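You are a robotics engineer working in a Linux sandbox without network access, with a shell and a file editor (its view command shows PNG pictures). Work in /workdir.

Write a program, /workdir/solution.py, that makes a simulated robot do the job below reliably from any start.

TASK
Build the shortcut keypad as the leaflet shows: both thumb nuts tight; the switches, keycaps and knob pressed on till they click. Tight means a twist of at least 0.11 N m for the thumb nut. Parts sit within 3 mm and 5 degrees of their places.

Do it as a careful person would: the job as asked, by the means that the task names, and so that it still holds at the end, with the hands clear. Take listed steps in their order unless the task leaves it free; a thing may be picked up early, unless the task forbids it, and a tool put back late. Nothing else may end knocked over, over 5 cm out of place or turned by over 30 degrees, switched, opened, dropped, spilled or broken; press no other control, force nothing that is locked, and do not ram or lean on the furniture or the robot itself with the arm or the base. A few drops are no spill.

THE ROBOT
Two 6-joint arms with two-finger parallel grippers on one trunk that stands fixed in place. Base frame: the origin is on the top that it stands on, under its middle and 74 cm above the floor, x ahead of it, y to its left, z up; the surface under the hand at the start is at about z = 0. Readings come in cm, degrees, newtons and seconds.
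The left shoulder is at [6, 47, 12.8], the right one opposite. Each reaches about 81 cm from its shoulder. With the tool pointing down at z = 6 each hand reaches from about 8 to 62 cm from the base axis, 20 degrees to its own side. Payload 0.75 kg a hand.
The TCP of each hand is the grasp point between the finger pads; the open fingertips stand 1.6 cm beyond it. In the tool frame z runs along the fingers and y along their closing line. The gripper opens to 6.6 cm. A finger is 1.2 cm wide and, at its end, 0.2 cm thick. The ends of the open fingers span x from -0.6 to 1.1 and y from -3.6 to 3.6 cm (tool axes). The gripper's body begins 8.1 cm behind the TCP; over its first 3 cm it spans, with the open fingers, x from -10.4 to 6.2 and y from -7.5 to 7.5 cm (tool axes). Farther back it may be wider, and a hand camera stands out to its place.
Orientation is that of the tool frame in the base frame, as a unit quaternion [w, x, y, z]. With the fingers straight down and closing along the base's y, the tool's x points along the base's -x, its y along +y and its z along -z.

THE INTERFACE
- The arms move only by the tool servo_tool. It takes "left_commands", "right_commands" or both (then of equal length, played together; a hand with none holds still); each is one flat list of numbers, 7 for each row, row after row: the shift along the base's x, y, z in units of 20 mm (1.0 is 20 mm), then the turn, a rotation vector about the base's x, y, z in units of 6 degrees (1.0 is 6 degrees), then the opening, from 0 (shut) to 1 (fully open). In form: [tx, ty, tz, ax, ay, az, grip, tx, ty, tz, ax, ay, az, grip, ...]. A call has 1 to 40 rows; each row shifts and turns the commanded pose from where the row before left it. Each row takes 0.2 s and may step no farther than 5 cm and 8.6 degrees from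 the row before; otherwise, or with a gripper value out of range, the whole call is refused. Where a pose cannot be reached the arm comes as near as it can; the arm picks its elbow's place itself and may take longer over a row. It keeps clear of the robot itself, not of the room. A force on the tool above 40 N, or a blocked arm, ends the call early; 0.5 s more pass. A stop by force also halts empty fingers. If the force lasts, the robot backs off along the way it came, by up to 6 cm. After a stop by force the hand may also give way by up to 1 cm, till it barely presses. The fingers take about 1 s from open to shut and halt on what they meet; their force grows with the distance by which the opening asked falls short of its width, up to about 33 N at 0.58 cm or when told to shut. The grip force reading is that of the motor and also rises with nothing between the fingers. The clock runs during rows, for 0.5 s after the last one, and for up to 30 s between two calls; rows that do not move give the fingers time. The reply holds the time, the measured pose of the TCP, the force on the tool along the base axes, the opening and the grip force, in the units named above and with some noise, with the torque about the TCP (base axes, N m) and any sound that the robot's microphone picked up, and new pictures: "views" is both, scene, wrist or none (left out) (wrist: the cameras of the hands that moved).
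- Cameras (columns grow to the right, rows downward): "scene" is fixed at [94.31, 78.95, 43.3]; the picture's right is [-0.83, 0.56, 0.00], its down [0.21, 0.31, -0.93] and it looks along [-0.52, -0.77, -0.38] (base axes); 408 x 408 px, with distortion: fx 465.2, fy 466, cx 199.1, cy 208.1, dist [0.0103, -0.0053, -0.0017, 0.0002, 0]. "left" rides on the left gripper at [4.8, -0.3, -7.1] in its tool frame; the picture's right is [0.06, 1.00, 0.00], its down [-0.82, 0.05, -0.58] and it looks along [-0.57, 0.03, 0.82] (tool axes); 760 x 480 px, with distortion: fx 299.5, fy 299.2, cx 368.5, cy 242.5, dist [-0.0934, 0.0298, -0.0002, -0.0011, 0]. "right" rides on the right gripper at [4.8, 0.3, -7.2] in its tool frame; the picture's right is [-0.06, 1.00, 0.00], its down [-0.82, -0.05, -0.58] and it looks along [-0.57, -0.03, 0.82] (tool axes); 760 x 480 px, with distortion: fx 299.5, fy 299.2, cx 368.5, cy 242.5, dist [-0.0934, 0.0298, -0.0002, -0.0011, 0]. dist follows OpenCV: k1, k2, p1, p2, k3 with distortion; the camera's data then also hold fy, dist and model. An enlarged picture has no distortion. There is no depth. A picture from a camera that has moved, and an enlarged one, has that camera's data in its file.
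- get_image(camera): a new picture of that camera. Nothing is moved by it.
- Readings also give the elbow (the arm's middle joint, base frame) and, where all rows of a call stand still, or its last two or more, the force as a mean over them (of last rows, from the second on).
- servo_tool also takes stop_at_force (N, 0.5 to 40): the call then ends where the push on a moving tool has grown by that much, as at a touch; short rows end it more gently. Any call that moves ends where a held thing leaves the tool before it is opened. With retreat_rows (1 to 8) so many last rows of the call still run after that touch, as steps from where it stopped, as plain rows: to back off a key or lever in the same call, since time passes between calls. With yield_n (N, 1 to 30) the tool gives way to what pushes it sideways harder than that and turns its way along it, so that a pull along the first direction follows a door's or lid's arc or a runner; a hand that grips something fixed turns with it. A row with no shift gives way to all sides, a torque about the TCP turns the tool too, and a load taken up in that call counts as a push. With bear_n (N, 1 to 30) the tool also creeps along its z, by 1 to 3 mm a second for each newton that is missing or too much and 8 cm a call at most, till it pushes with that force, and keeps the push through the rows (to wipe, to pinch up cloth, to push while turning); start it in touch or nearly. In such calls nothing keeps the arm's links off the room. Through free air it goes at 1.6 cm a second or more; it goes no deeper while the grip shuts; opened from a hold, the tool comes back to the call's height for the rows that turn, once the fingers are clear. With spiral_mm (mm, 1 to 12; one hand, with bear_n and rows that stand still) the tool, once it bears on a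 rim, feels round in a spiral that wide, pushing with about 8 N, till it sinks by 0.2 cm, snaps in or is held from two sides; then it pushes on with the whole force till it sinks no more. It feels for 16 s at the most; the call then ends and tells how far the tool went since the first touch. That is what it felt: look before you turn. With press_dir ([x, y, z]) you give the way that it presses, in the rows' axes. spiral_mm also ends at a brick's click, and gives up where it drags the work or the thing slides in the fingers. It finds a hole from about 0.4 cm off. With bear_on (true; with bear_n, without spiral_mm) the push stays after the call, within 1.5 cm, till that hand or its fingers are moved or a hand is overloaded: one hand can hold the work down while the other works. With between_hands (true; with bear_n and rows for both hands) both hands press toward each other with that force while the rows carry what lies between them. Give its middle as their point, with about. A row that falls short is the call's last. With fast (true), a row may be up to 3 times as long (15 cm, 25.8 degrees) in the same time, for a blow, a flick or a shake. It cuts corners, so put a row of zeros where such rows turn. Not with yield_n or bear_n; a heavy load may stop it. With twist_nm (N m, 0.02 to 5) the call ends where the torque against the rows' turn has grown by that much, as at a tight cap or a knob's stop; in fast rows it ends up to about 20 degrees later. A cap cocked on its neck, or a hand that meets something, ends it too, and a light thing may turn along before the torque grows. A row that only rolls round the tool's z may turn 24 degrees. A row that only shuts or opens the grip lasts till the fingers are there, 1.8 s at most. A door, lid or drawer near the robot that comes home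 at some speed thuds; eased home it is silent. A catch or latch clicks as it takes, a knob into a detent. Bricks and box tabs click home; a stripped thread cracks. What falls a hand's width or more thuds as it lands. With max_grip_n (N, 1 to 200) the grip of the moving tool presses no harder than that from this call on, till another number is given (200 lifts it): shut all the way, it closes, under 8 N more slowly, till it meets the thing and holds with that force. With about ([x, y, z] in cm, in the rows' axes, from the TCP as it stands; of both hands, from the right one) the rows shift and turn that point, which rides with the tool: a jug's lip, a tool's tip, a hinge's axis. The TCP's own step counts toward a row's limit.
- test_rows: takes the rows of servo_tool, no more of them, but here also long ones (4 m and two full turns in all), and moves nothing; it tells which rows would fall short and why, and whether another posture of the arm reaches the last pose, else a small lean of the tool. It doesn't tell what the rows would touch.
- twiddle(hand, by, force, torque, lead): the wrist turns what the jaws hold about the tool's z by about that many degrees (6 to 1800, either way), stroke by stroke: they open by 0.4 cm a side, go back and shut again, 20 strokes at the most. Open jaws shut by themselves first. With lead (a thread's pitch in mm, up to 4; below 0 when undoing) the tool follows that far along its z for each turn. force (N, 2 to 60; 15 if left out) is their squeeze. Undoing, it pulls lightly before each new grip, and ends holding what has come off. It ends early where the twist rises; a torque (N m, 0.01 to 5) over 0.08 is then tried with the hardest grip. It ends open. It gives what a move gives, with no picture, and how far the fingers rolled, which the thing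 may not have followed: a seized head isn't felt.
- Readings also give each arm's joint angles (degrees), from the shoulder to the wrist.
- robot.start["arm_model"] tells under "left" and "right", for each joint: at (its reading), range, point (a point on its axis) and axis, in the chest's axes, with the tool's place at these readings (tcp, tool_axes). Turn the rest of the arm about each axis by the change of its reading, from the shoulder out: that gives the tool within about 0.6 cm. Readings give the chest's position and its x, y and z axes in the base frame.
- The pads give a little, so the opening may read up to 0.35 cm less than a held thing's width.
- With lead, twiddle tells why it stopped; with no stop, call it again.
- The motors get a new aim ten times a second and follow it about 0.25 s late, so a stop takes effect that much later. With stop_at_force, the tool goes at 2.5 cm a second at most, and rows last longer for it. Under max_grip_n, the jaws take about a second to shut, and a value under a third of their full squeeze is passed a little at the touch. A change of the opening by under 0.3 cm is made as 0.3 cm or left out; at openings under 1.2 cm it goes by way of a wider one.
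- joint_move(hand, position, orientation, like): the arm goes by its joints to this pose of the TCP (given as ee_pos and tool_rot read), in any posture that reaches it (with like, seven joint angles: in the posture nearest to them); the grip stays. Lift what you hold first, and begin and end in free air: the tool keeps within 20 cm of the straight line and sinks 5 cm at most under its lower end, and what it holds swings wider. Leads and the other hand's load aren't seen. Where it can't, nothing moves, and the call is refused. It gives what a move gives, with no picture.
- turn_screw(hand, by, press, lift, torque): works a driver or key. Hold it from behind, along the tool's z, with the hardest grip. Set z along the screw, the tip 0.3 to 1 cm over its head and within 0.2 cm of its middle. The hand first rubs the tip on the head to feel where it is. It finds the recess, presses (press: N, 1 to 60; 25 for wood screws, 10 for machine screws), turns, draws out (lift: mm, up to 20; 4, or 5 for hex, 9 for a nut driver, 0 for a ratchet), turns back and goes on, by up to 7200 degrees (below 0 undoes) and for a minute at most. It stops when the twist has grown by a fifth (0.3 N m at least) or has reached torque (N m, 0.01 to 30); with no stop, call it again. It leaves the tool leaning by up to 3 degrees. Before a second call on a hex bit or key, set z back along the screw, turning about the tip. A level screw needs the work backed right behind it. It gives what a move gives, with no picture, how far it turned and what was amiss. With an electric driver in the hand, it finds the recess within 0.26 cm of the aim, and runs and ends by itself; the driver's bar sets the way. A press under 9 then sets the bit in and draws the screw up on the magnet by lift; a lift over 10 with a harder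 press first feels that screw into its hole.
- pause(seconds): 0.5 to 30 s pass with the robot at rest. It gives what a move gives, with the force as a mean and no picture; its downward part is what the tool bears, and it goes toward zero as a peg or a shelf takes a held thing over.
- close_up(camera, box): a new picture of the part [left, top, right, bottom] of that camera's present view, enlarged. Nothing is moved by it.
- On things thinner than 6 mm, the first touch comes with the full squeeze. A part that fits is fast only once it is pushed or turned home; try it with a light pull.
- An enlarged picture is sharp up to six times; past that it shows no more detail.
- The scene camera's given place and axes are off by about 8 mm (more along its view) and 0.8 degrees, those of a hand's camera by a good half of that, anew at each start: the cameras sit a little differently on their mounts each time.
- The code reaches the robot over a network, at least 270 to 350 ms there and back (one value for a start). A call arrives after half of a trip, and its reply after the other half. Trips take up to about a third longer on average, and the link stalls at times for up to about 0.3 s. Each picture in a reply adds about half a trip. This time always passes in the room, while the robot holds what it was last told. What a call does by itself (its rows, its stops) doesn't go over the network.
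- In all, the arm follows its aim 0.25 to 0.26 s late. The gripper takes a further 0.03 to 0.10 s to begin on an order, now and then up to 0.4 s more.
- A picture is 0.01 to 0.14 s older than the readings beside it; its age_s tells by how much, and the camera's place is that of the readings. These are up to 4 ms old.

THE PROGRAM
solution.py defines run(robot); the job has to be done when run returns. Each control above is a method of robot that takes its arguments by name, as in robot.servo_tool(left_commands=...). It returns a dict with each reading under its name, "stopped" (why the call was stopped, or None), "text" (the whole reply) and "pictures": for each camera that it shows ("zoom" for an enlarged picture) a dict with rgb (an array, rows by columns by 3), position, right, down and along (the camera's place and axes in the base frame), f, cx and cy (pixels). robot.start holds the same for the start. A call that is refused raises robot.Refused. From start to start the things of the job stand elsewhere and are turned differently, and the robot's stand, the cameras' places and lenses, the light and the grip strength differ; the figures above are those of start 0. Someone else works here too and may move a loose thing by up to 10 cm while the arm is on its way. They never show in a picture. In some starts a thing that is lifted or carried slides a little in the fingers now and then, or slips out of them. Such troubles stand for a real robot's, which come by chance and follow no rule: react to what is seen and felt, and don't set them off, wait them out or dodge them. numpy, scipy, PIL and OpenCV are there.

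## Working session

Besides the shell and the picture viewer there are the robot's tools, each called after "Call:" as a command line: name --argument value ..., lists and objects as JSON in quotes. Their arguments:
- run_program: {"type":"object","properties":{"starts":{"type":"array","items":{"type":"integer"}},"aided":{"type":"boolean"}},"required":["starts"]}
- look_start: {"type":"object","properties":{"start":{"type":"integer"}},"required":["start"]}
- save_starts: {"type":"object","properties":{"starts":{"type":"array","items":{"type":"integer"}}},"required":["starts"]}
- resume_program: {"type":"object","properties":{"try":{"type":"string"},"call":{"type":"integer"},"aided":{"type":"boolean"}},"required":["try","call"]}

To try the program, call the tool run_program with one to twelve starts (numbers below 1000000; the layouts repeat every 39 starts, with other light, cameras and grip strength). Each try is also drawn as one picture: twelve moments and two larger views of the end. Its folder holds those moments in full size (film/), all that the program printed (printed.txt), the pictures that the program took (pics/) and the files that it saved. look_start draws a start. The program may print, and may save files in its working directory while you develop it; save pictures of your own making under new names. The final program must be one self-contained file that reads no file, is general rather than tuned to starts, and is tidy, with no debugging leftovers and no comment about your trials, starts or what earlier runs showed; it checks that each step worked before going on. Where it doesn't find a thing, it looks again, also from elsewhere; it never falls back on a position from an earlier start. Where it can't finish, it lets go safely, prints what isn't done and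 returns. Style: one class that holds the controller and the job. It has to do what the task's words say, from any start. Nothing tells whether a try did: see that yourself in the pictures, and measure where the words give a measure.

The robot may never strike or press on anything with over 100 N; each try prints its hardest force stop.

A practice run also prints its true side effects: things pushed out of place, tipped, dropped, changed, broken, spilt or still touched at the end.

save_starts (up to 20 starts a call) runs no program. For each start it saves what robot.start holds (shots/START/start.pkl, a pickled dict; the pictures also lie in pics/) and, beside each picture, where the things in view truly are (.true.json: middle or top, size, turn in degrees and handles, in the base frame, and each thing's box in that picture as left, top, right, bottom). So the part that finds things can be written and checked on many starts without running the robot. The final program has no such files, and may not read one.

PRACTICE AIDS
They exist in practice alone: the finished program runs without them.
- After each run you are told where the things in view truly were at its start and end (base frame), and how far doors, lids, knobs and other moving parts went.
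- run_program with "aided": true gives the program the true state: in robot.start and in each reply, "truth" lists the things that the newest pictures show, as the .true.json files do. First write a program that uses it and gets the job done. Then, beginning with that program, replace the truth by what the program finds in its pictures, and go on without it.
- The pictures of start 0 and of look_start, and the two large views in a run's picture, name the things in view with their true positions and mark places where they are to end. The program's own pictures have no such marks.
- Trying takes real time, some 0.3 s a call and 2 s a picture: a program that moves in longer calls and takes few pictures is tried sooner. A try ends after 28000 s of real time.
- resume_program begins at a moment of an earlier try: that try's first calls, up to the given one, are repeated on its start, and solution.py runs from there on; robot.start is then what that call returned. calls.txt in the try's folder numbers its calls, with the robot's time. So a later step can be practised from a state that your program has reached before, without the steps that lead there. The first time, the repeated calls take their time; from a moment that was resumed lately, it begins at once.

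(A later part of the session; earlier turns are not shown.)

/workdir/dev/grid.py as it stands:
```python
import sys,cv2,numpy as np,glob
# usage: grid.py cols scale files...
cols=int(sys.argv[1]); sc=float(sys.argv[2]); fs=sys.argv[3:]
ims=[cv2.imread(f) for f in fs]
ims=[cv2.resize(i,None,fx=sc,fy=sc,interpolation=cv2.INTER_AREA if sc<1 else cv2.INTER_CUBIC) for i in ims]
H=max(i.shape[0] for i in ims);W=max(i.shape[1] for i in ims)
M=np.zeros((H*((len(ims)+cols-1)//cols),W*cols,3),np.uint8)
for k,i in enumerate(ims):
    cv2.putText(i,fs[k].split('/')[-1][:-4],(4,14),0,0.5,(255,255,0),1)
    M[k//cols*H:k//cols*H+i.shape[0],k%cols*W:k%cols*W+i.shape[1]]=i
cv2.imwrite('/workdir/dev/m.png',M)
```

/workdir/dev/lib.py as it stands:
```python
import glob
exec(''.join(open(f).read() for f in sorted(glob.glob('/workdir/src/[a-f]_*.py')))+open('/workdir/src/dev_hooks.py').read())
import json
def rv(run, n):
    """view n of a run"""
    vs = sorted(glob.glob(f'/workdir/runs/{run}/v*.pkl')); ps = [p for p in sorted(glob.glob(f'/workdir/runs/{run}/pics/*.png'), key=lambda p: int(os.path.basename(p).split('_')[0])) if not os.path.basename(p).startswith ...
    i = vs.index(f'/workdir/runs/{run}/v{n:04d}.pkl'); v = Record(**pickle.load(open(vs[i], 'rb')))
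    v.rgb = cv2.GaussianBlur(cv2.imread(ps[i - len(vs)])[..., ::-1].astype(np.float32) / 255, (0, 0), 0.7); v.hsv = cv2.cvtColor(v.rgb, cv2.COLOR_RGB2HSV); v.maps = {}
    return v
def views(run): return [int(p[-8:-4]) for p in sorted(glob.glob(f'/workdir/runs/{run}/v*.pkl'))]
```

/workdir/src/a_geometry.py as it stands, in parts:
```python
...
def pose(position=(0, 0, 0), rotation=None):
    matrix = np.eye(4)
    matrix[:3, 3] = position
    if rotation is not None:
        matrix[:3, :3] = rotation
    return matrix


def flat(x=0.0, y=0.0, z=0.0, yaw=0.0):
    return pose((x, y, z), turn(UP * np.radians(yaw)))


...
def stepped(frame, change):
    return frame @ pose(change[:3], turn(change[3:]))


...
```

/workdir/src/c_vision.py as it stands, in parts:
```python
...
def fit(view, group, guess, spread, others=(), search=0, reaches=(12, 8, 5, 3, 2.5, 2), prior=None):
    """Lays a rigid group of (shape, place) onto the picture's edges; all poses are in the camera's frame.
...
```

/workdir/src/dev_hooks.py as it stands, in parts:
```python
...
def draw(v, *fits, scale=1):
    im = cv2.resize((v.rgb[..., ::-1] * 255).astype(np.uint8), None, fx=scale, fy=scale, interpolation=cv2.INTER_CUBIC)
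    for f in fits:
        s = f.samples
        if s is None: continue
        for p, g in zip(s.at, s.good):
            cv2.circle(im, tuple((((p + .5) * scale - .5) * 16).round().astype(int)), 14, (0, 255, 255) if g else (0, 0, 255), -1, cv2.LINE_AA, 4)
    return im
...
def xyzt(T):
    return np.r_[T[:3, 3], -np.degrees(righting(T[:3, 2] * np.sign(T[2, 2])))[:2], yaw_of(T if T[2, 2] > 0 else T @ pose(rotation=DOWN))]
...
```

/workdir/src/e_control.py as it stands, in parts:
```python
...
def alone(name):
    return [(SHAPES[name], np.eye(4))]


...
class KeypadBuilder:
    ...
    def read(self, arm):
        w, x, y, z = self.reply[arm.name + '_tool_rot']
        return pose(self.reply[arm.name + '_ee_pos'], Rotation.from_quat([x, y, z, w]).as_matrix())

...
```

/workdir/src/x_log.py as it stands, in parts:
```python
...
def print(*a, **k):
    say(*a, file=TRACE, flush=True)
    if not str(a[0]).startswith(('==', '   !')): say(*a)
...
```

View /workdir/dev/m.png

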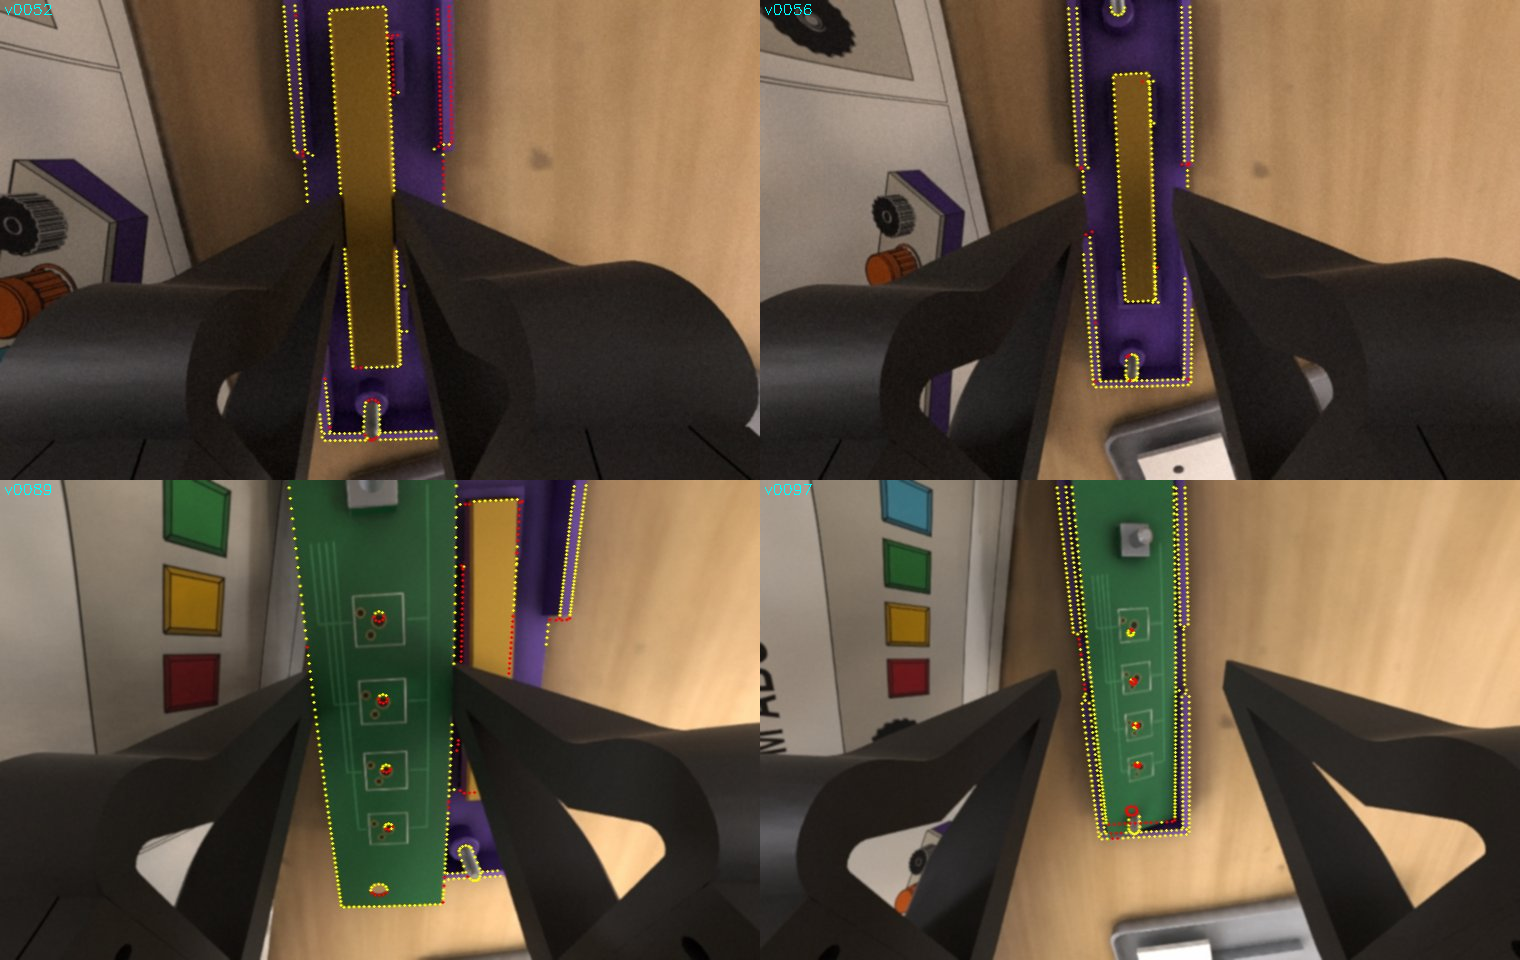

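```bash
cd /workdir; awk '/lay_in board/{exit} /lay_in weight/{p=1} p' runs/029_start16/trace.txt | awk '/clasp/{p=1} p' | sed 's/from \[[^]]*\] //; s/-0\.00/0/g; s/ 0\.00/ 0/g; s/\.00\b//g; s/\b0\./\./g; s/  */ /g' | cut -c1-260 | head -30; grep -n "level\|lift" runs/029_start0/trace.txt | head -24 | sed 's/-0\.00/0/g; s/ 0\.00/ 0/g; s/  */ /g' | cut -c1-110; grep "fit case" runs/029_start0/trace.txt | awk '$1>=14 && $1<=47' | sed 's/from \[[^]]*\] //; s/  */ /g' | cut -c1-150 | tail -8
```

```text
 38 97.1 clasp weight 1.54 F [7.1, 1.1, .9]
 39 99.5 > mv r [58.79 -35.46 6.86 14.80 2.44 -80.63] err [-.05 .03 -.51 -.05 .41 -.20] F [13.8, 1.1, -1.2] sp 3.7 load z 4.42
 40 99.5 . held weight True share .77 n 95 moved [-.04 0 -.15 .01 -.38 .06] at [58.63 -34.80 4.27 .18 .58 99.17] true [58.6, -34.8, 4.9] 99.0 0 d [.03 0]
 41 104.5 > mv r [45.30 -6.80 7.58 14.74 .50 -87.50] err [-.08 .11 -.17 -.11 .06 -.04] F [6.9, 6.0, -.7] sp 4.6 load z 5.33
 42 104.5 . held weight True share .82 n 102 moved [.03 0 .06 -.03 -.25 .01] at [45.20 -6.04 5.38 .15 .04 92.44] true [45.2, -5.9, 5.9] 93.0 0 d [0 -.14]
 42 104.5 . fit case [41.27 -6.40 .01 -.33 .29 92.38] share 1 n 127 true [41.3, -6.3, 1.6] 93.0 0 d [-.03 -.10]
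 42 104.5 . level [41.30 -6.35 0 0 0 92.38] twist [-.29 .05 -2.28] lift -.02
 43 108.3 > mv r [41.32 -7 4.33 14.48 .49 -87.61] err [-.05 .02 .16 -.10 -.20 .23] F [-6.4, -6.2, -4.2] sp 5.7 load z 2.46
 44 108.3 . held weight True share 1 n 123 moved [.13 0 .13 .02 .70 -.08] at [41.25 -6.21 2.59 -.80 -.22 92.53] true [41.2, -6.2, 3.0] 93.0 1 d [.05 -.01]
 44 108.3 . fit case [41.30 -6.37 .05 .25 -.04 92.35] share .99 n 228 true [41.3, -6.3, 1.6] 93.0 0 d [0 -.07]
 44 108.3 . level [41.29 -6.39 0 0 0 92.35] twist [-.44 .27 -2.28] lift -.06
 69 159.8 > st r [41.32 -7.18 3.19 15.18 .51 -87.57] True (-.1 -.5 -1.2 .1) (.7 .8 2.0 .0) (.4 -.4 -.3 -.1) (-.4 .4 2.3 .0) (-1.7 -.6 .5 .2) (-.1 -1.4 -.3 -.1) (-.3 -1.7 -1.0 .1) (.7 -.5 -.4 -.4) (-.4 -.4 -.6 -.0) (.9 1.1 2.1 -.1) (1.1 1.2 1.5 -.1) (-.1 .4 -1.
 69 159.8 release right 5
 71 163.7 > mv r [41.27 -7.16 8.19 15.28 .33 -87.85] err [.04 .05 .33 .25 -.23 -.11] F [-2.1, -2.3, -2.4] sp 6.4
 72 163.7 . fit case [41.33 -6.37 .01 .03 -.09 92.45] share 1 n 270 true [41.3, -6.3, 1.6] 93.0 0 d [.03 -.07]
 72 163.7 . level [41.32 -6.38 0 0 0 92.45] twist [-.39 .35 -2.28] lift -.07
 72 163.7 . fit weight [41.37 -6.58 .66 -1.81 -.35 92.99] share .93 n 93 true [41.3, -6.4, 1.3] 93.0 3 d [.07 -.18]
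 72 163.7 is_seated right weight [0 0 0 0 0 0] .47 -> True
== state 72 before board 1 t 163.7
 72 163.7 bring_case 0
10: 3 10.6 . level [49.25 -19.00 0 0 0 100.07] twist [5.40 -2.24 0] lift 0.84
15: 5 14.9 . level [49.54 -19.68 0 0 0 101.41] twist [5.55 -2.27 0] lift 0.83
24: 8 25.8 . level [53.70 33.52 0 0 0 96.72] twist [-2.97 1.50 0] lift 0.33
29: 10 30.0 . level [53.27 32.76 0 0 0 96.06] twist [-2.91 1.44 0] lift 0.36
48: 14 41.0 . level [48.73 6.95 0 0 0 64.11] twist [-3.24 1.21 3.50] lift 0.06
55: 16 49.7 . level [48.70 6.88 0 0 0 64.59] twist [-3.17 1.71 3.51] lift 0.32
58: 18 52.8 . level [48.64 6.94 0 0 0 64.07] twist [-3.05 1.67 3.51] lift 0.28
72: 32 82.0 . level [39.61 3.95 0 0 0 84.69] twist [-3.26 1.42 3.50] lift 0.15
78: 35 93.0 . level [49.50 -19.08 0 0 0 103.10] twist [5.62 -1.48 2.87] lift 0.71
91: 37 97.7 . level [49.21 -19.30 0 0 0 103.88] twist [5.34 -1.62 2.88] lift 1.01
103: 50 123.4 . level [39.27 5.06 0 0 0 88.30] twist [5.93 -2.11 2.90] lift 0.70
107: 52 127.2 . level [39.26 5.28 0 0 0 88.36] twist [5.91 -1.94 2.89] lift 0.47
112: 56 134.0 . level [39.55 5.16 0 0 0 87.29] twist [5.24 -1.00 2.85] lift 0.43
129: 60 147.3 . level [39.83 4.81 0 0 0 83.81] twist [-1.34 3.99 3.60] lift 1.12
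165: 71 183.7 . level [39.85 4.79 0 0 0 83.81] twist [-1.39 3.94 3.60] lift 1.12
173: 74 194.3 . level [49.50 -19.07 0 0 0 103.07] twist [5.60 -1.39 2.86] lift 0.68
184: 76 199.0 . level [49.69 -18.68 0 0 0 103.55] twist [5.12 -0.33 2.82] lift 0.56
195: 78 204.7 . level [49.43 -19.12 0 0 0 102.60] twist [6.53 -1.89 2.88] lift 0.89
206: 80 209.6 . level [49.62 -19.16 0 0 0 102.79] twist [7.58 -1.71 2.86] lift 0.71
229: 84 220.9 . level [39.86 4.79 0 0 0 83.75] twist [-1.39 3.96 3.60] lift 1.12
237: 87 231.6 . level [49.51 -19.07 0 0 0 103.00] twist [5.66 -1.15 2.85] lift 0.61
248: 89 236.3 . level [49.62 -18.67 0 0 0 103.52] twist [5.12 -0.23 2.81] lift 0.56
259: 91 242.0 . level [49.45 -19.12 0 0 0 102.60] twist [6.51 -1.87 2.88] lift 0.87
270: 93 246.6 . level [49.66 -19.21 0 0 0 102.80] twist [7.45 -1.72 2.85] lift 0.68
 14 41.0 . fit case [53.89 17.67 0.30 0.43 -0.34 64.22] share 0.30 n 166 true [48.9, 7.2, 1.6] 65.0 0 d [4.99 10.47]
 14 41.0 . fit case [45.49 0.33 0.16 0.09 -0.17 63.98] share 0.40 n 117 true [48.9, 7.2, 1.6] 65.0 0 d [-3.41 -6.87]
 14 41.0 . fit case [43.62 -3.65 -0.01 0.72 -0.63 64.29] share 0.45 n 105 true [48.9, 7.2, 1.6] 65.0 0 d [-5.28 -10.85]
 14 41.0 . fit case [56.40 7.38 -0.10 0.40 -0.07 115.78] share 0.09 n 55 true [48.9, 7.2, 1.6] 65.0 0 d [7.50 0.18]
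 14 41.0 . fit case [48.73 7.06 0.24 0.40 -0.01 64.11] share 0.95 n 298 true [48.9, 7.2, 1.6] 65.0 0 d [-0.17 -0.14]
 16 49.7 . fit case [48.76 6.82 -0.25 -0.36 -0.34 64.59] share 0.99 n 318 true [48.9, 7.2, 1.6] 65.0 0 d [-0.14 -0.38]
 18 52.8 . fit case [48.64 6.93 0.05 -0.08 0.10 64.07] share 0.99 n 367 true [48.9, 7.2, 1.6] 65.0 0 d [-0.26 -0.27]
 32 82.0 . fit case [39.61 3.99 0.11 0.33 0.01 84.69] share 1.00 n 334 true [39.9, 4.2, 1.6] 86.0 0 d [-0.29 -0.21]
```

```bash
cd /workdir; for r in runs/026_* runs/029_*; do grep -B1 "is_seated" $r/trace.txt | grep "fit weight\|fit board\|fit plate" | sed 's/from \[[^]]*\] //; s/  */ /g; s/\[[-0-9.]* [-0-9.]* /[/' | awk -v r=${r#runs/} '{print r, $5,$6,$7,$8,$11,$13,$17,$19}'; done | sort -k2,2 | column -c 200; cat > dev/t20.py <<'E'
exec(open('/workdir/dev/lib.py').read())
import sys
for run,n in [('029_start0',50),('029_start0',52),('029_start0',60)]:
    v=rv(run,n)
    name,p,g=[f for f in v.fits if f[0]=='case'][0]
    sp=np.array([1,1,.4,2,2,4.])
    f=fit(v,alone('case'),p,sp,v.blockers,0,(3,2.5,2),prior=g)
    print(run,n,'base',f.share,f.count,xyzt(v.pose@f.pose))
    for nd in [flat(0,.35),flat(0,-.35),flat(.5),flat(-.5),flat(z=.6),flat(z=-.6),flat(yaw=2),flat(yaw=-2)]:
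      o=[]
      for re in ((20,12,8,5,3,2.5,2),(8,5,3,2.5,2)):
        t=time.time();h=fit(v,alone('case'),p@nd,sp,v.blockers,0,re,prior=g)
        o.append('%.2f %d %s %.2fs'%(h.share,h.count,xyzt(v.pose@h.pose),time.time()-t))
      print(xyzt(nd)[[0,1,2,5]],*o)
E
python3 dev/t20.py
```

```text
029_start0 50 base 0.6785714285714286 141 [39.27  5.06  0.    0.03  0.02 88.3 ]
[0.   0.35 0.   0.  ] 0.78 145 [39.2   4.92 -0.13  0.69  0.13 88.02] 0.05s 0.78 152 [39.18  4.86 -0.17  1.    0.33 87.9 ] 0.03s
[ 0.   -0.35  0.    0.  ] 0.78 145 [39.2   4.92 -0.13  0.68  0.13 88.02] 0.05s 0.74 148 [39.26  5.06 -0.01 -0.09 -0.07 88.34] 0.03s
[0.5 0.  0.  0. ] 0.78 143 [39.2   4.92 -0.13  0.69  0.08 88.01] 0.05s 0.72 144 [39.25  5.07 -0.02 -0.04 -0.5  88.17] 0.03s
[-0.5  0.   0.   0. ] 0.78 146 [39.2   4.92 -0.13  0.72  0.04 87.98] 0.05s 0.74 149 [39.17  4.83 -0.19  1.18  0.71 87.87] 0.03s
[0.  0.  0.6 0. ] 0.78 145 [39.2   4.92 -0.13  0.71  0.06 87.99] 0.05s 0.78 144 [39.2   4.92 -0.13  0.69  0.13 88.02] 0.03s
[ 0.   0.  -0.6  0. ] 0.78 147 [39.2   4.92 -0.13  0.69  0.17 88.02] 0.05s 0.76 150 [39.21  4.93 -0.12  0.66  0.19 88.03] 0.03s
[0. 0. 0. 2.] 0.78 145 [39.2   4.92 -0.13  0.72  0.06 87.98] 0.05s 0.67 140 [39.27  5.06  0.    0.02  0.09 88.31] 0.04s
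[ 0.  0.  0. -2.] 0.78 145 [39.2   4.91 -0.14  0.71  0.06 87.98] 0.05s 0.71 138 [39.29  5.16  0.05 -0.7  -0.46 88.5 ] 0.04s
029_start0 52 base 0.9618320610687023 230 [39.28  5.16  0.17  2.03  0.5  87.87]
[0.   0.35 0.   0.  ] 1.00 249 [39.28  5.11  0.15  2.22  0.54 87.84] 0.05s 1.00 249 [39.28  5.11  0.15  2.22  0.54 87.84] 0.04s
[ 0.   -0.35  0.    0.  ] 1.00 249 [39.28  5.11  0.15  2.22  0.55 87.84] 0.05s 1.00 249 [39.28  5.11  0.15  2.21  0.54 87.84] 0.04s
[0.5 0.  0.  0. ] 1.00 249 [39.28  5.11  0.15  2.22  0.55 87.84] 0.05s 0.95 229 [39.29  5.21  0.19  1.78  0.44 87.9 ] 0.04s
[-0.5  0.   0.   0. ] 1.00 249 [39.28  5.11  0.15  2.22  0.55 87.84] 0.05s 1.00 249 [39.28  5.11  0.15  2.22  0.54 87.84] 0.04s
[0.  0.  0.6 0. ] 1.00 249 [39.28  5.11  0.15  2.22  0.54 87.84] 0.05s 1.00 249 [39.28  5.11  0.15  2.22  0.54 87.84] 0.04s
[ 0.   0.  -0.6  0. ] 1.00 249 [39.28  5.11  0.15  2.22  0.54 87.84] 0.05s 1.00 249 [39.28  5.11  0.15  2.22  0.55 87.84] 0.04s
[0. 0. 0. 2.] 1.00 249 [39.28  5.11  0.15  2.22  0.55 87.84] 0.05s 1.00 249 [39.28  5.11  0.15  2.22  0.54 87.84] 0.04s
[ 0.  0.  0. -2.] 1.00 249 [39.28  5.11  0.15  2.22  0.54 87.84] 0.05s 1.00 249 [39.28  5.11  0.15  2.22  0.55 87.84] 0.04s
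029_start0 60 base 0.7121212121212122 230 [39.82  4.81  0.03  0.18  0.04 83.86]
[0.   0.35 0.   0.  ] 0.72 233 [39.81  4.81  0.04  0.19  0.19 83.85] 0.05s 0.79 274 [39.63  4.87  0.51  3.06 -0.02 85.06] 0.03s
[ 0.   -0.35  0.    0.  ] 0.72 236 [39.81  4.82  0.05  0.23  0.16 83.87] 0.05s 0.72 235 [39.82  4.81  0.04  0.19  0.12 83.87] 0.03s
[0.5 0.  0.  0. ] 0.72 235 [39.82  4.81  0.04  0.18  0.1  83.86] 0.05s 0.72 234 [39.81  4.81  0.04  0.19  0.16 83.86] 0.03s
[-0.5  0.   0.   0. ] 0.72 235 [39.81  4.81  0.04  0.19  0.19 83.85] 0.05s 0.72 233 [39.82  4.81  0.03  0.17  0.17 83.85] 0.03s
[0.  0.  0.6 0. ] 0.72 233 [39.81  4.81  0.04  0.18  0.2  83.85] 0.05s 0.72 233 [39.82  4.81  0.02  0.14  0.18 83.85] 0.03s
[ 0.   0.  -0.6  0. ] 0.72 234 [39.82  4.81  0.03  0.17  0.1  83.86] 0.05s 0.72 232 [39.82  4.81  0.03  0.16  0.17 83.85] 0.04s
[0. 0. 0. 2.] 0.72 235 [39.81  4.81  0.04  0.18  0.18 83.85] 0.05s 0.72 256 [39.64  4.87  0.48  2.89 -0.26 84.98] 0.03s
[ 0.  0.  0. -2.] 0.72 234 [39.81  4.81  0.04  0.17  0.21 83.84] 0.05s 0.71 231 [39.82  4.81  0.02  0.15  0.16 83.85] 0.03sbash: column: command not found
```

```bash
cd /workdir; for r in runs/026_* runs/029_*; do grep -B1 "is_seated" $r/trace.txt | grep "fit weight\|fit board\|fit plate" | sed 's/from \[[^]]*\] //; s/  */ /g; s/\[[-0-9.]* [-0-9.]* /[/' | awk -v r=${r#runs/} '{printf "%s %s %s %s %s sh %s tz %s tilt %s; ", r, $5,$6,$7,$8,$11,$17,$19}'; echo; done; cat > dev/t20.py <<'E'
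exec(open('/workdir/dev/lib.py').read())
ims=[]
for run,n in [('029_start0',50),('029_start0',60)]:
    v=rv(run,n)
    name,p,g=[f for f in v.fits if f[0]=='case'][0]
    sp=np.array([1,1,.6,3,3,4.]);R=[]
    rng=np.random.default_rng(0)
    for k in range(40):
        nd=stepped(np.eye(4),rng.normal(size=6)*[.5,.3,.5,.03,.04,.02])
        h=fit(v,alone('case'),p@nd,sp,v.blockers,0,(8,5,3,2.5,2),prior=g);R.append(h)
    R.sort(key=lambda h:-h.count)
    for h in R[::5]: print(n,'%.2f %d %s'%(h.share,h.count,xyzt(v.pose@h.pose)))
    ims.append(draw(v,R[0]))
cv2.imwrite('/workdir/dev/m.png',np.hstack(ims))
E
python3 dev/t20.py
```

```text
026_start0 weight [0.34 -1.08 0.07 sh 1.00 tz 1.0] tilt 0; 026_start0 board [1.69 0.37 0.25 sh 0.95 tz 2.3] tilt 0; 026_start0 plate [1.91 0.24 -0.61 sh 0.99 tz 2.0] tilt 0; 
026_start1 weight [0.40 -1.42 0.10 sh 0.98 tz 1.0] tilt 0; 026_start1 board [1.69 0.12 0.44 sh 0.93 tz 2.3] tilt 0; 026_start1 plate [1.69 -0.32 0.16 sh 0.97 tz 2.0] tilt 0; 
026_start12 weight [0.34 -0.12 0.19 sh 0.92 tz 1.0] tilt 0; 026_start12 board [1.69 0.25 0.12 sh 0.94 tz 2.3] tilt 0; 026_start12 plate [1.77 0.47 0.46 sh 0.98 tz 2.0] tilt 0; 
026_start4 weight [0.39 -2.28 0.53 sh 1.00 tz 1.0] tilt 0; 026_start4 board [1.69 0.35 0.33 sh 0.96 tz 2.3] tilt 0; 
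029_start0 weight [0.64 3.61 0.05 sh 1.00 tz 1.3] tilt 3; 
029_start1 weight [0.38 -1.61 0.12 sh 0.98 tz 1.0] tilt 0; 029_start1 board [1.69 0.14 0.81 sh 0.95 tz 2.3] tilt 0; 029_start1 plate [1.67 -0.42 -0.18 sh 0.98 tz 2.0] tilt 0; 
029_start12 weight [0.39 -1.53 -0.22 sh 0.93 tz 1.0] tilt 0; 029_start12 board [1.70 0.37 0.19 sh 0.96 tz 2.3] tilt 0; 029_start12 plate [1.79 0.12 0.32 sh 0.99 tz 2.0] tilt 0; 
029_start16 weight [0.66 -1.81 -0.35 sh 0.93 tz 1.3] tilt 3; 029_start16 board [1.23 3.32 0.08 sh 0.77 tz 3.0] tilt 23; 
50 0.87 188 [39.4   5.07  0.26  2.07 -0.15 87.06]
50 0.77 156 [39.15  4.82 -0.21  1.27  0.28 87.71]
50 0.73 151 [39.12  4.59 -0.35  2.39  1.97 87.68]
50 0.73 145 [39.25  5.07 -0.02 -0.07 -0.53 88.2 ]
50 0.70 143 [39.31  5.19  0.1  -0.72 -0.65 88.53]
50 0.72 137 [39.29  5.17  0.06 -0.72 -0.73 88.5 ]
50 0.71 136 [39.29  5.17  0.07 -0.69 -0.75 88.49]
50 0.70 134 [39.29  5.17  0.06 -0.75 -0.64 88.54]
60 0.81 277 [39.63  4.87  0.51  3.05 -0.09 85.06]
60 0.79 273 [39.63  4.87  0.51  3.05 -0.04 85.05]
60 0.82 272 [39.96  4.81  0.    1.17 -7.31 84.57]
60 0.81 269 [39.95  4.81 -0.02  0.85 -6.41 84.44]
60 0.81 265 [39.97  4.81  0.01  1.39 -7.72 84.65]
60 0.78 260 [39.94  4.81 -0.04  0.65 -5.62 84.33]
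60 0.74 239 [39.92  4.81 -0.07  0.36 -4.24 84.17]
60 0.72 229 [39.9   4.81 -0.07  0.13 -2.77 84.01]
```

View /workdir/dev/m.png

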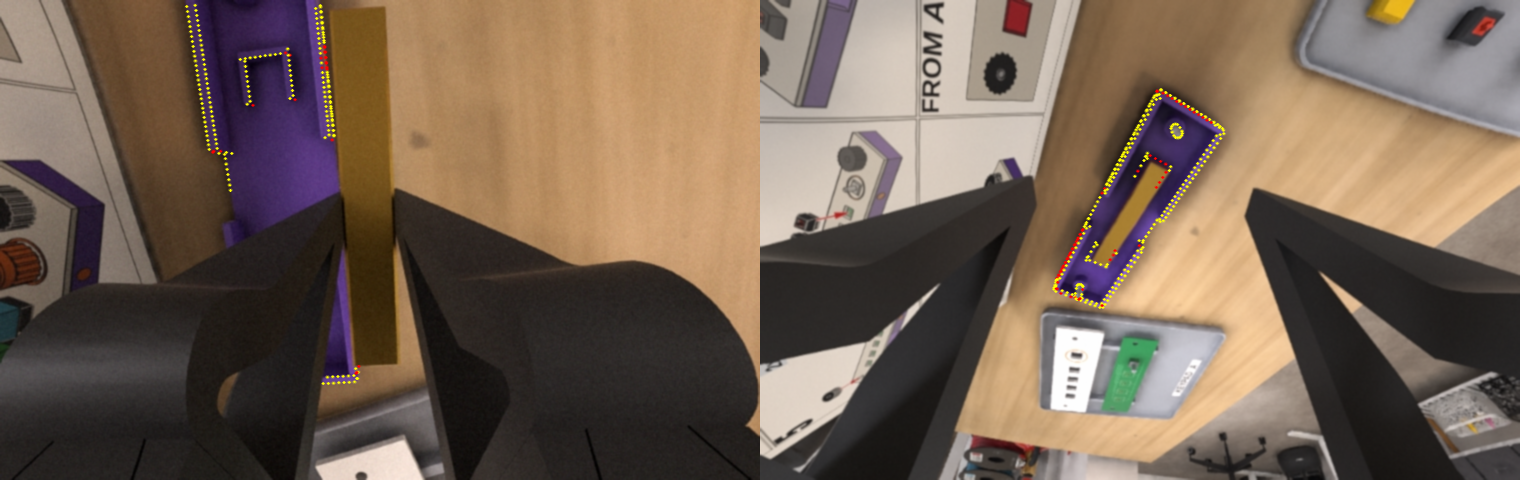

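```bash
cd /workdir; awk '/before knob/{p=1} /Setback/&&p{exit} p' runs/029_start1/trace.txt | sed 's/from \[[^]]*\] //; s/-0\.00/0/g; s/ 0\.00/ 0/g; s/\.00\b//g; s/\b0\./\./g; s/  */ /g' | grep -v "level" | cut -c1-150 | head -30; n=$(awk '/before knob/{print $3}' runs/029_start1/trace.txt); f=$(ls runs/029_start1/v*.jpg | awk -v n=$n '{s=$0; sub(/.*v/,"",s); if (s+0>n) print}' | head -4); python3 dev/grid.py 2 1 $f; grep -B9 "Setback with the thumb" runs/029_start1/trace.txt | sed 's/from \[[^]]*\] //; s/-0\.00/0/g; s/ 0\.00/ 0/g; s/\.00\b//g; s/\b0\./\./g; s/  */ /g' | cut -c1-150;  grep -B7 "Setback with the" runs/029_start12/trace.txt | sed 's/from \[[^]]*\] //; s/-0\.00/0/g; s/ 0\.00/ 0/g; s/\.00\b//g; s/\b0\./\./g; s/  */ /g' | cut -c1-150
```

```text
== state 708 before knob 13 t 1395.5
 708 1395.5 bring_case 3
 708 1395.5 press_on knob 5.08
 708 1395.5 find_part left knob
 709 1401.5 > mv l [48 22.05 16.39 -20 0 90] err [-.08 -.06 .06 .35 -.09 .16] F [.9, -.9, -.9] sp 8.4
 710 1401.5 . fit tray [48.24 24.05 .17 -.49 -.85 93.67] share .99 n 107 true [48.0, 24.0, .6] 93.0 0 d [.24 .05]
 710 1401.5 . fit knob [45.83 37.65 .48 -.02 .02 93.67] share .36 n 10 true [52.8, 30.8, 1.3] 93.0 0 d [-6.97 6.85]
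 710 1401.5 . fit knob [36.22 12.83 .45 .01 0 93.67] share .21 n 6 true [52.8, 30.8, 1.3] 93.0 0 d [-16.58 -17.97]
 710 1401.5 spot_part view knob [48 24.19 .45] 22 -> None
 711 1405.3 > mv l [46.78 22.44 16.39 -16.38 11.47 55] err [.03 .05 .07 .19 0 .20] F [3.6, -1.6, 1.9] sp 5.8
 712 1405.3 . fit tray [47.93 24.16 .08 -.08 -.03 93.61] share .98 n 102 true [48.0, 24.0, .6] 93.0 0 d [-.07 .16]
 712 1405.3 . fit knob [52.78 31.01 .43 .02 .01 93.61] share .60 n 6 true [52.8, 30.8, 1.3] 93.0 0 d [-.02 .21]
 712 1405.3 . fit knob [54.20 38.20 .45 0 0 93.61] share .37 n 7 true [52.8, 30.8, 1.3] 93.0 0 d [1.40 7.40]
 712 1405.3 spot_part view knob [47.92 24.19 .45] 22 -> None
 713 1410.1 > mv l [49.23 22.44 16.39 -16.38 -11.47 125] err [-.08 -.03 .40 -.18 -.11 .04] F [2.7, -1.1, 1.8] sp 5.1
 714 1410.1 . fit tray [47.93 24.41 -.25 .62 .25 94.06] share .99 n 102 true [48.0, 24.0, .6] 93.0 0 d [-.07 .41]
 714 1410.1 . fit knob [33.01 39.59 .44 -.01 .01 94.06] share .36 n 10 true [52.8, 30.8, 1.3] 93.0 0 d [-19.79 8.79]
 714 1410.1 . fit knob [34.48 41.40 .43 0 0 94.06] share .30 n 8 true [52.8, 30.8, 1.3] 93.0 0 d [-18.32 10.60]
 714 1410.1 . fit knob [36.27 13.05 .47 0 -.01 94.06] share .33 n 4 true [52.8, 30.8, 1.3] 93.0 0 d [-16.53 -17.75]
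 714 1410.1 . fit knob [61.03 15.42 .46 0 0 94.06] share .17 n 3 true [52.8, 30.8, 1.3] 93.0 0 d [8.23 -15.38]
 714 1410.1 . fit knob [35.76 39.29 .45 -.01 .01 94.06] share .15 n 4 true [52.8, 30.8, 1.3] 93.0 0 d [-17.04 8.49]
 714 1410.1 . fit knob [37.12 37.02 .48 -.02 .02 94.06] share .36 n 10 true [52.8, 30.8, 1.3] 93.0 0 d [-15.68 6.22]
 714 1410.1 spot_part view knob [48.01 24.23 .45] 22 -> None
 715 1415.9 > mv l [45.99 23.46 16.39 -6.84 18.79 20] err [.10 .11 -.27 .22 -.07 .08] F [-10.0, 5.2, -5.4] sp 3.6
 716 1415.9 . fit tray [47.94 24 .22 -.09 .47 93.29] share .98 n 110 true [48.0, 24.0, .6] 93.0 0 d [-.06 0]
 716 1415.9 . fit knob [60.30 30.38 .45 -.01 0 93.29] share .24 n 6 true [52.8, 30.8, 1.3] 93.0 0 d [7.50 -.42]
 716 1415.9 . fit knob [33.64 40.44 .45 0 0 93.29] share .13 n 4 true [52.8, 30.8, 1.3] 93.0 0 d [-19.16 9.64]
 716 1415.9 . fit knob [63.39 31.43 .44 .02 .01 93.29] share .32 n 9 true [52.8, 30.8, 1.3] 93.0 0 d [10.59 .63]
 716 1415.9 spot_part view knob [48.07 24.02 .45] 22 -> None
 109 249.3 . fit nut [46.96 32.10 .47 0 -.01 93.64] share .31 n 8 true [53.2, 23.8, 1.1] 93.0 0 d [-6.24 8.30]
 109 249.3 . fit nut [35.37 37.96 .44 0 -.01 93.64] share .27 n 7 true [53.2, 23.8, 1.1] 93.0 0 d [-17.83 14.16]
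 109 249.3 spot_part view nut [48.07 24.19 .45] 22 -> [53.35 24.04 .45 0 0 93.64]
 109 249.3 choose_grasp left nut [53.35 24.04 .45 0 0 93.64] ([43.32 6.52 3 0 0 89.11],[43.32 6.52 6 0 0 89.11]) -> [.66 0 1.88 0 12 0]
 109 249.3 pick left nut [53.35 24.04 .45 0 0 93.64] [.66 0 1.88 0 12 0]
 110 253.2 > mv l [53.31 24.69 7.33 -11.98 -.76 93.64] err [-.12 .03 -.11 .07 .23 -.14] F [-3.7, 2.3, -1.3] sp 6.9
 111 253.2 . fit tray [48.04 24.09 -.10 .09 .29 94.20] share .89 n 81 true [48.0, 24.0, .6] 93.0 0 d [.04 .09]
 111 253.2 . level [48.07 24.08 0 0 0 94.20] twist [3.50 -.76 .96] lift -.27
 111 253.2 . fit nut [53.35 24.04 .45 0 0 93.64] share 0 n 0 true [54.0, 27.7, 1.1] 98.0 0 d [-.65 -3.66]
Setback with the thumb nut: the thumb nut is not where it was expected.
--
 180 400.2 . fit case+plate+nut [42.06 -.43 .02 -.01 -.01 66.99] share .87 n 139 true [42.1, -1.0, 1.6] 67.0 0 d [-.04 .57]
 180 400.2 . level [42.06 -.43 0 0 0 66.99] twist [3.16 -.33 .95] lift -.16
 181 403.0 > st l [44.94 7.76 4.50 0 0 104.42] True (.2 .8 -.1 .1) F [-3.2, 3.2, .0] sp 2.8
 182 404.7 clasp nut 2.22 F [6.8, -5.4, 2.2]
 183 408.6 > roll 300 299.0 [45.06 7.78 4.65 -.63 -.41 165.40] twist .027 F [4.8, -5.6, .9] op 2.22 {(8.6, .5): np.float64(1495.7)}
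 184 410.1 stroke_for left (8.60,.50) -> (104.72,300)
 185 413.6 > roll -300 -298.9 [45.06 7.64 4.79 -.87 -.38 103.67] twist -.053 F [2.0, -1.5, 1.0] op 3.63 {(8.6, .5): np.float64(1794.7)}
 186 413.6 . fit case+plate+nut [42.27 -.33 .02 .03 0 67.01] share .12 n 20 true [37.1, 4.4, 1.6] 15.0 0 d [5.17 -4.73]
 186 413.6 . fit case+plate+nut [39.16 -1.56 0 0 .01 66.64] share .05 n 11 true [37.1, 4.4, 1.6] 15.0 0 d [2.06 -5.96]
Setback with the thumb nut: the case is not where it was expected.
 525 1033.8 > mv l [43.58 22.52 7.30 0 0 83.60] err [.04 -.11 .12 -.06 -.04 -.14] F [4.1, -3.2, -.4] sp 12.2
 526 1033.8 . fit tray [50.95 28.63 -.21 -.40 -.57 83.16] share .99 n 151 true [51.1, 28.9, .6] 83.0 0 d [-.15 -.27]
 526 1033.8 . level [50.87 28.68 0 0 0 83.16] twist [.67 1.87 -1.76] lift .12
 526 1033.8 . fit yellow [43.40 22.04 .55 .04 .05 82.99] share 1 n 54 true [43.5, 22.3, 1.0] 83.0 0 d [-.10 -.26]
 527 1033.8 . fit yellow [43.38 22.02 .64 -.37 .29 82.98] share .95 n 308 true [43.5, 22.3, 1.0] 83.0 0 d [-.12 -.28]
 528 1037.6 > mv l [43.43 22.34 4.49 0 0 82.98] err [.05 .02 -.03 -.27 .01 -.09] F [2.1, -.7, -1.1] sp 13.0
 529 1037.6 . fit yellow [43.43 22.02 .64 0 0 83.35] share 0 n 7 true [49.0, 24.7, 1.0] 82.0 0 d [-5.57 -2.68]
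Setback with the yellow keycap: the yellow keycap is not where it was expected.
```

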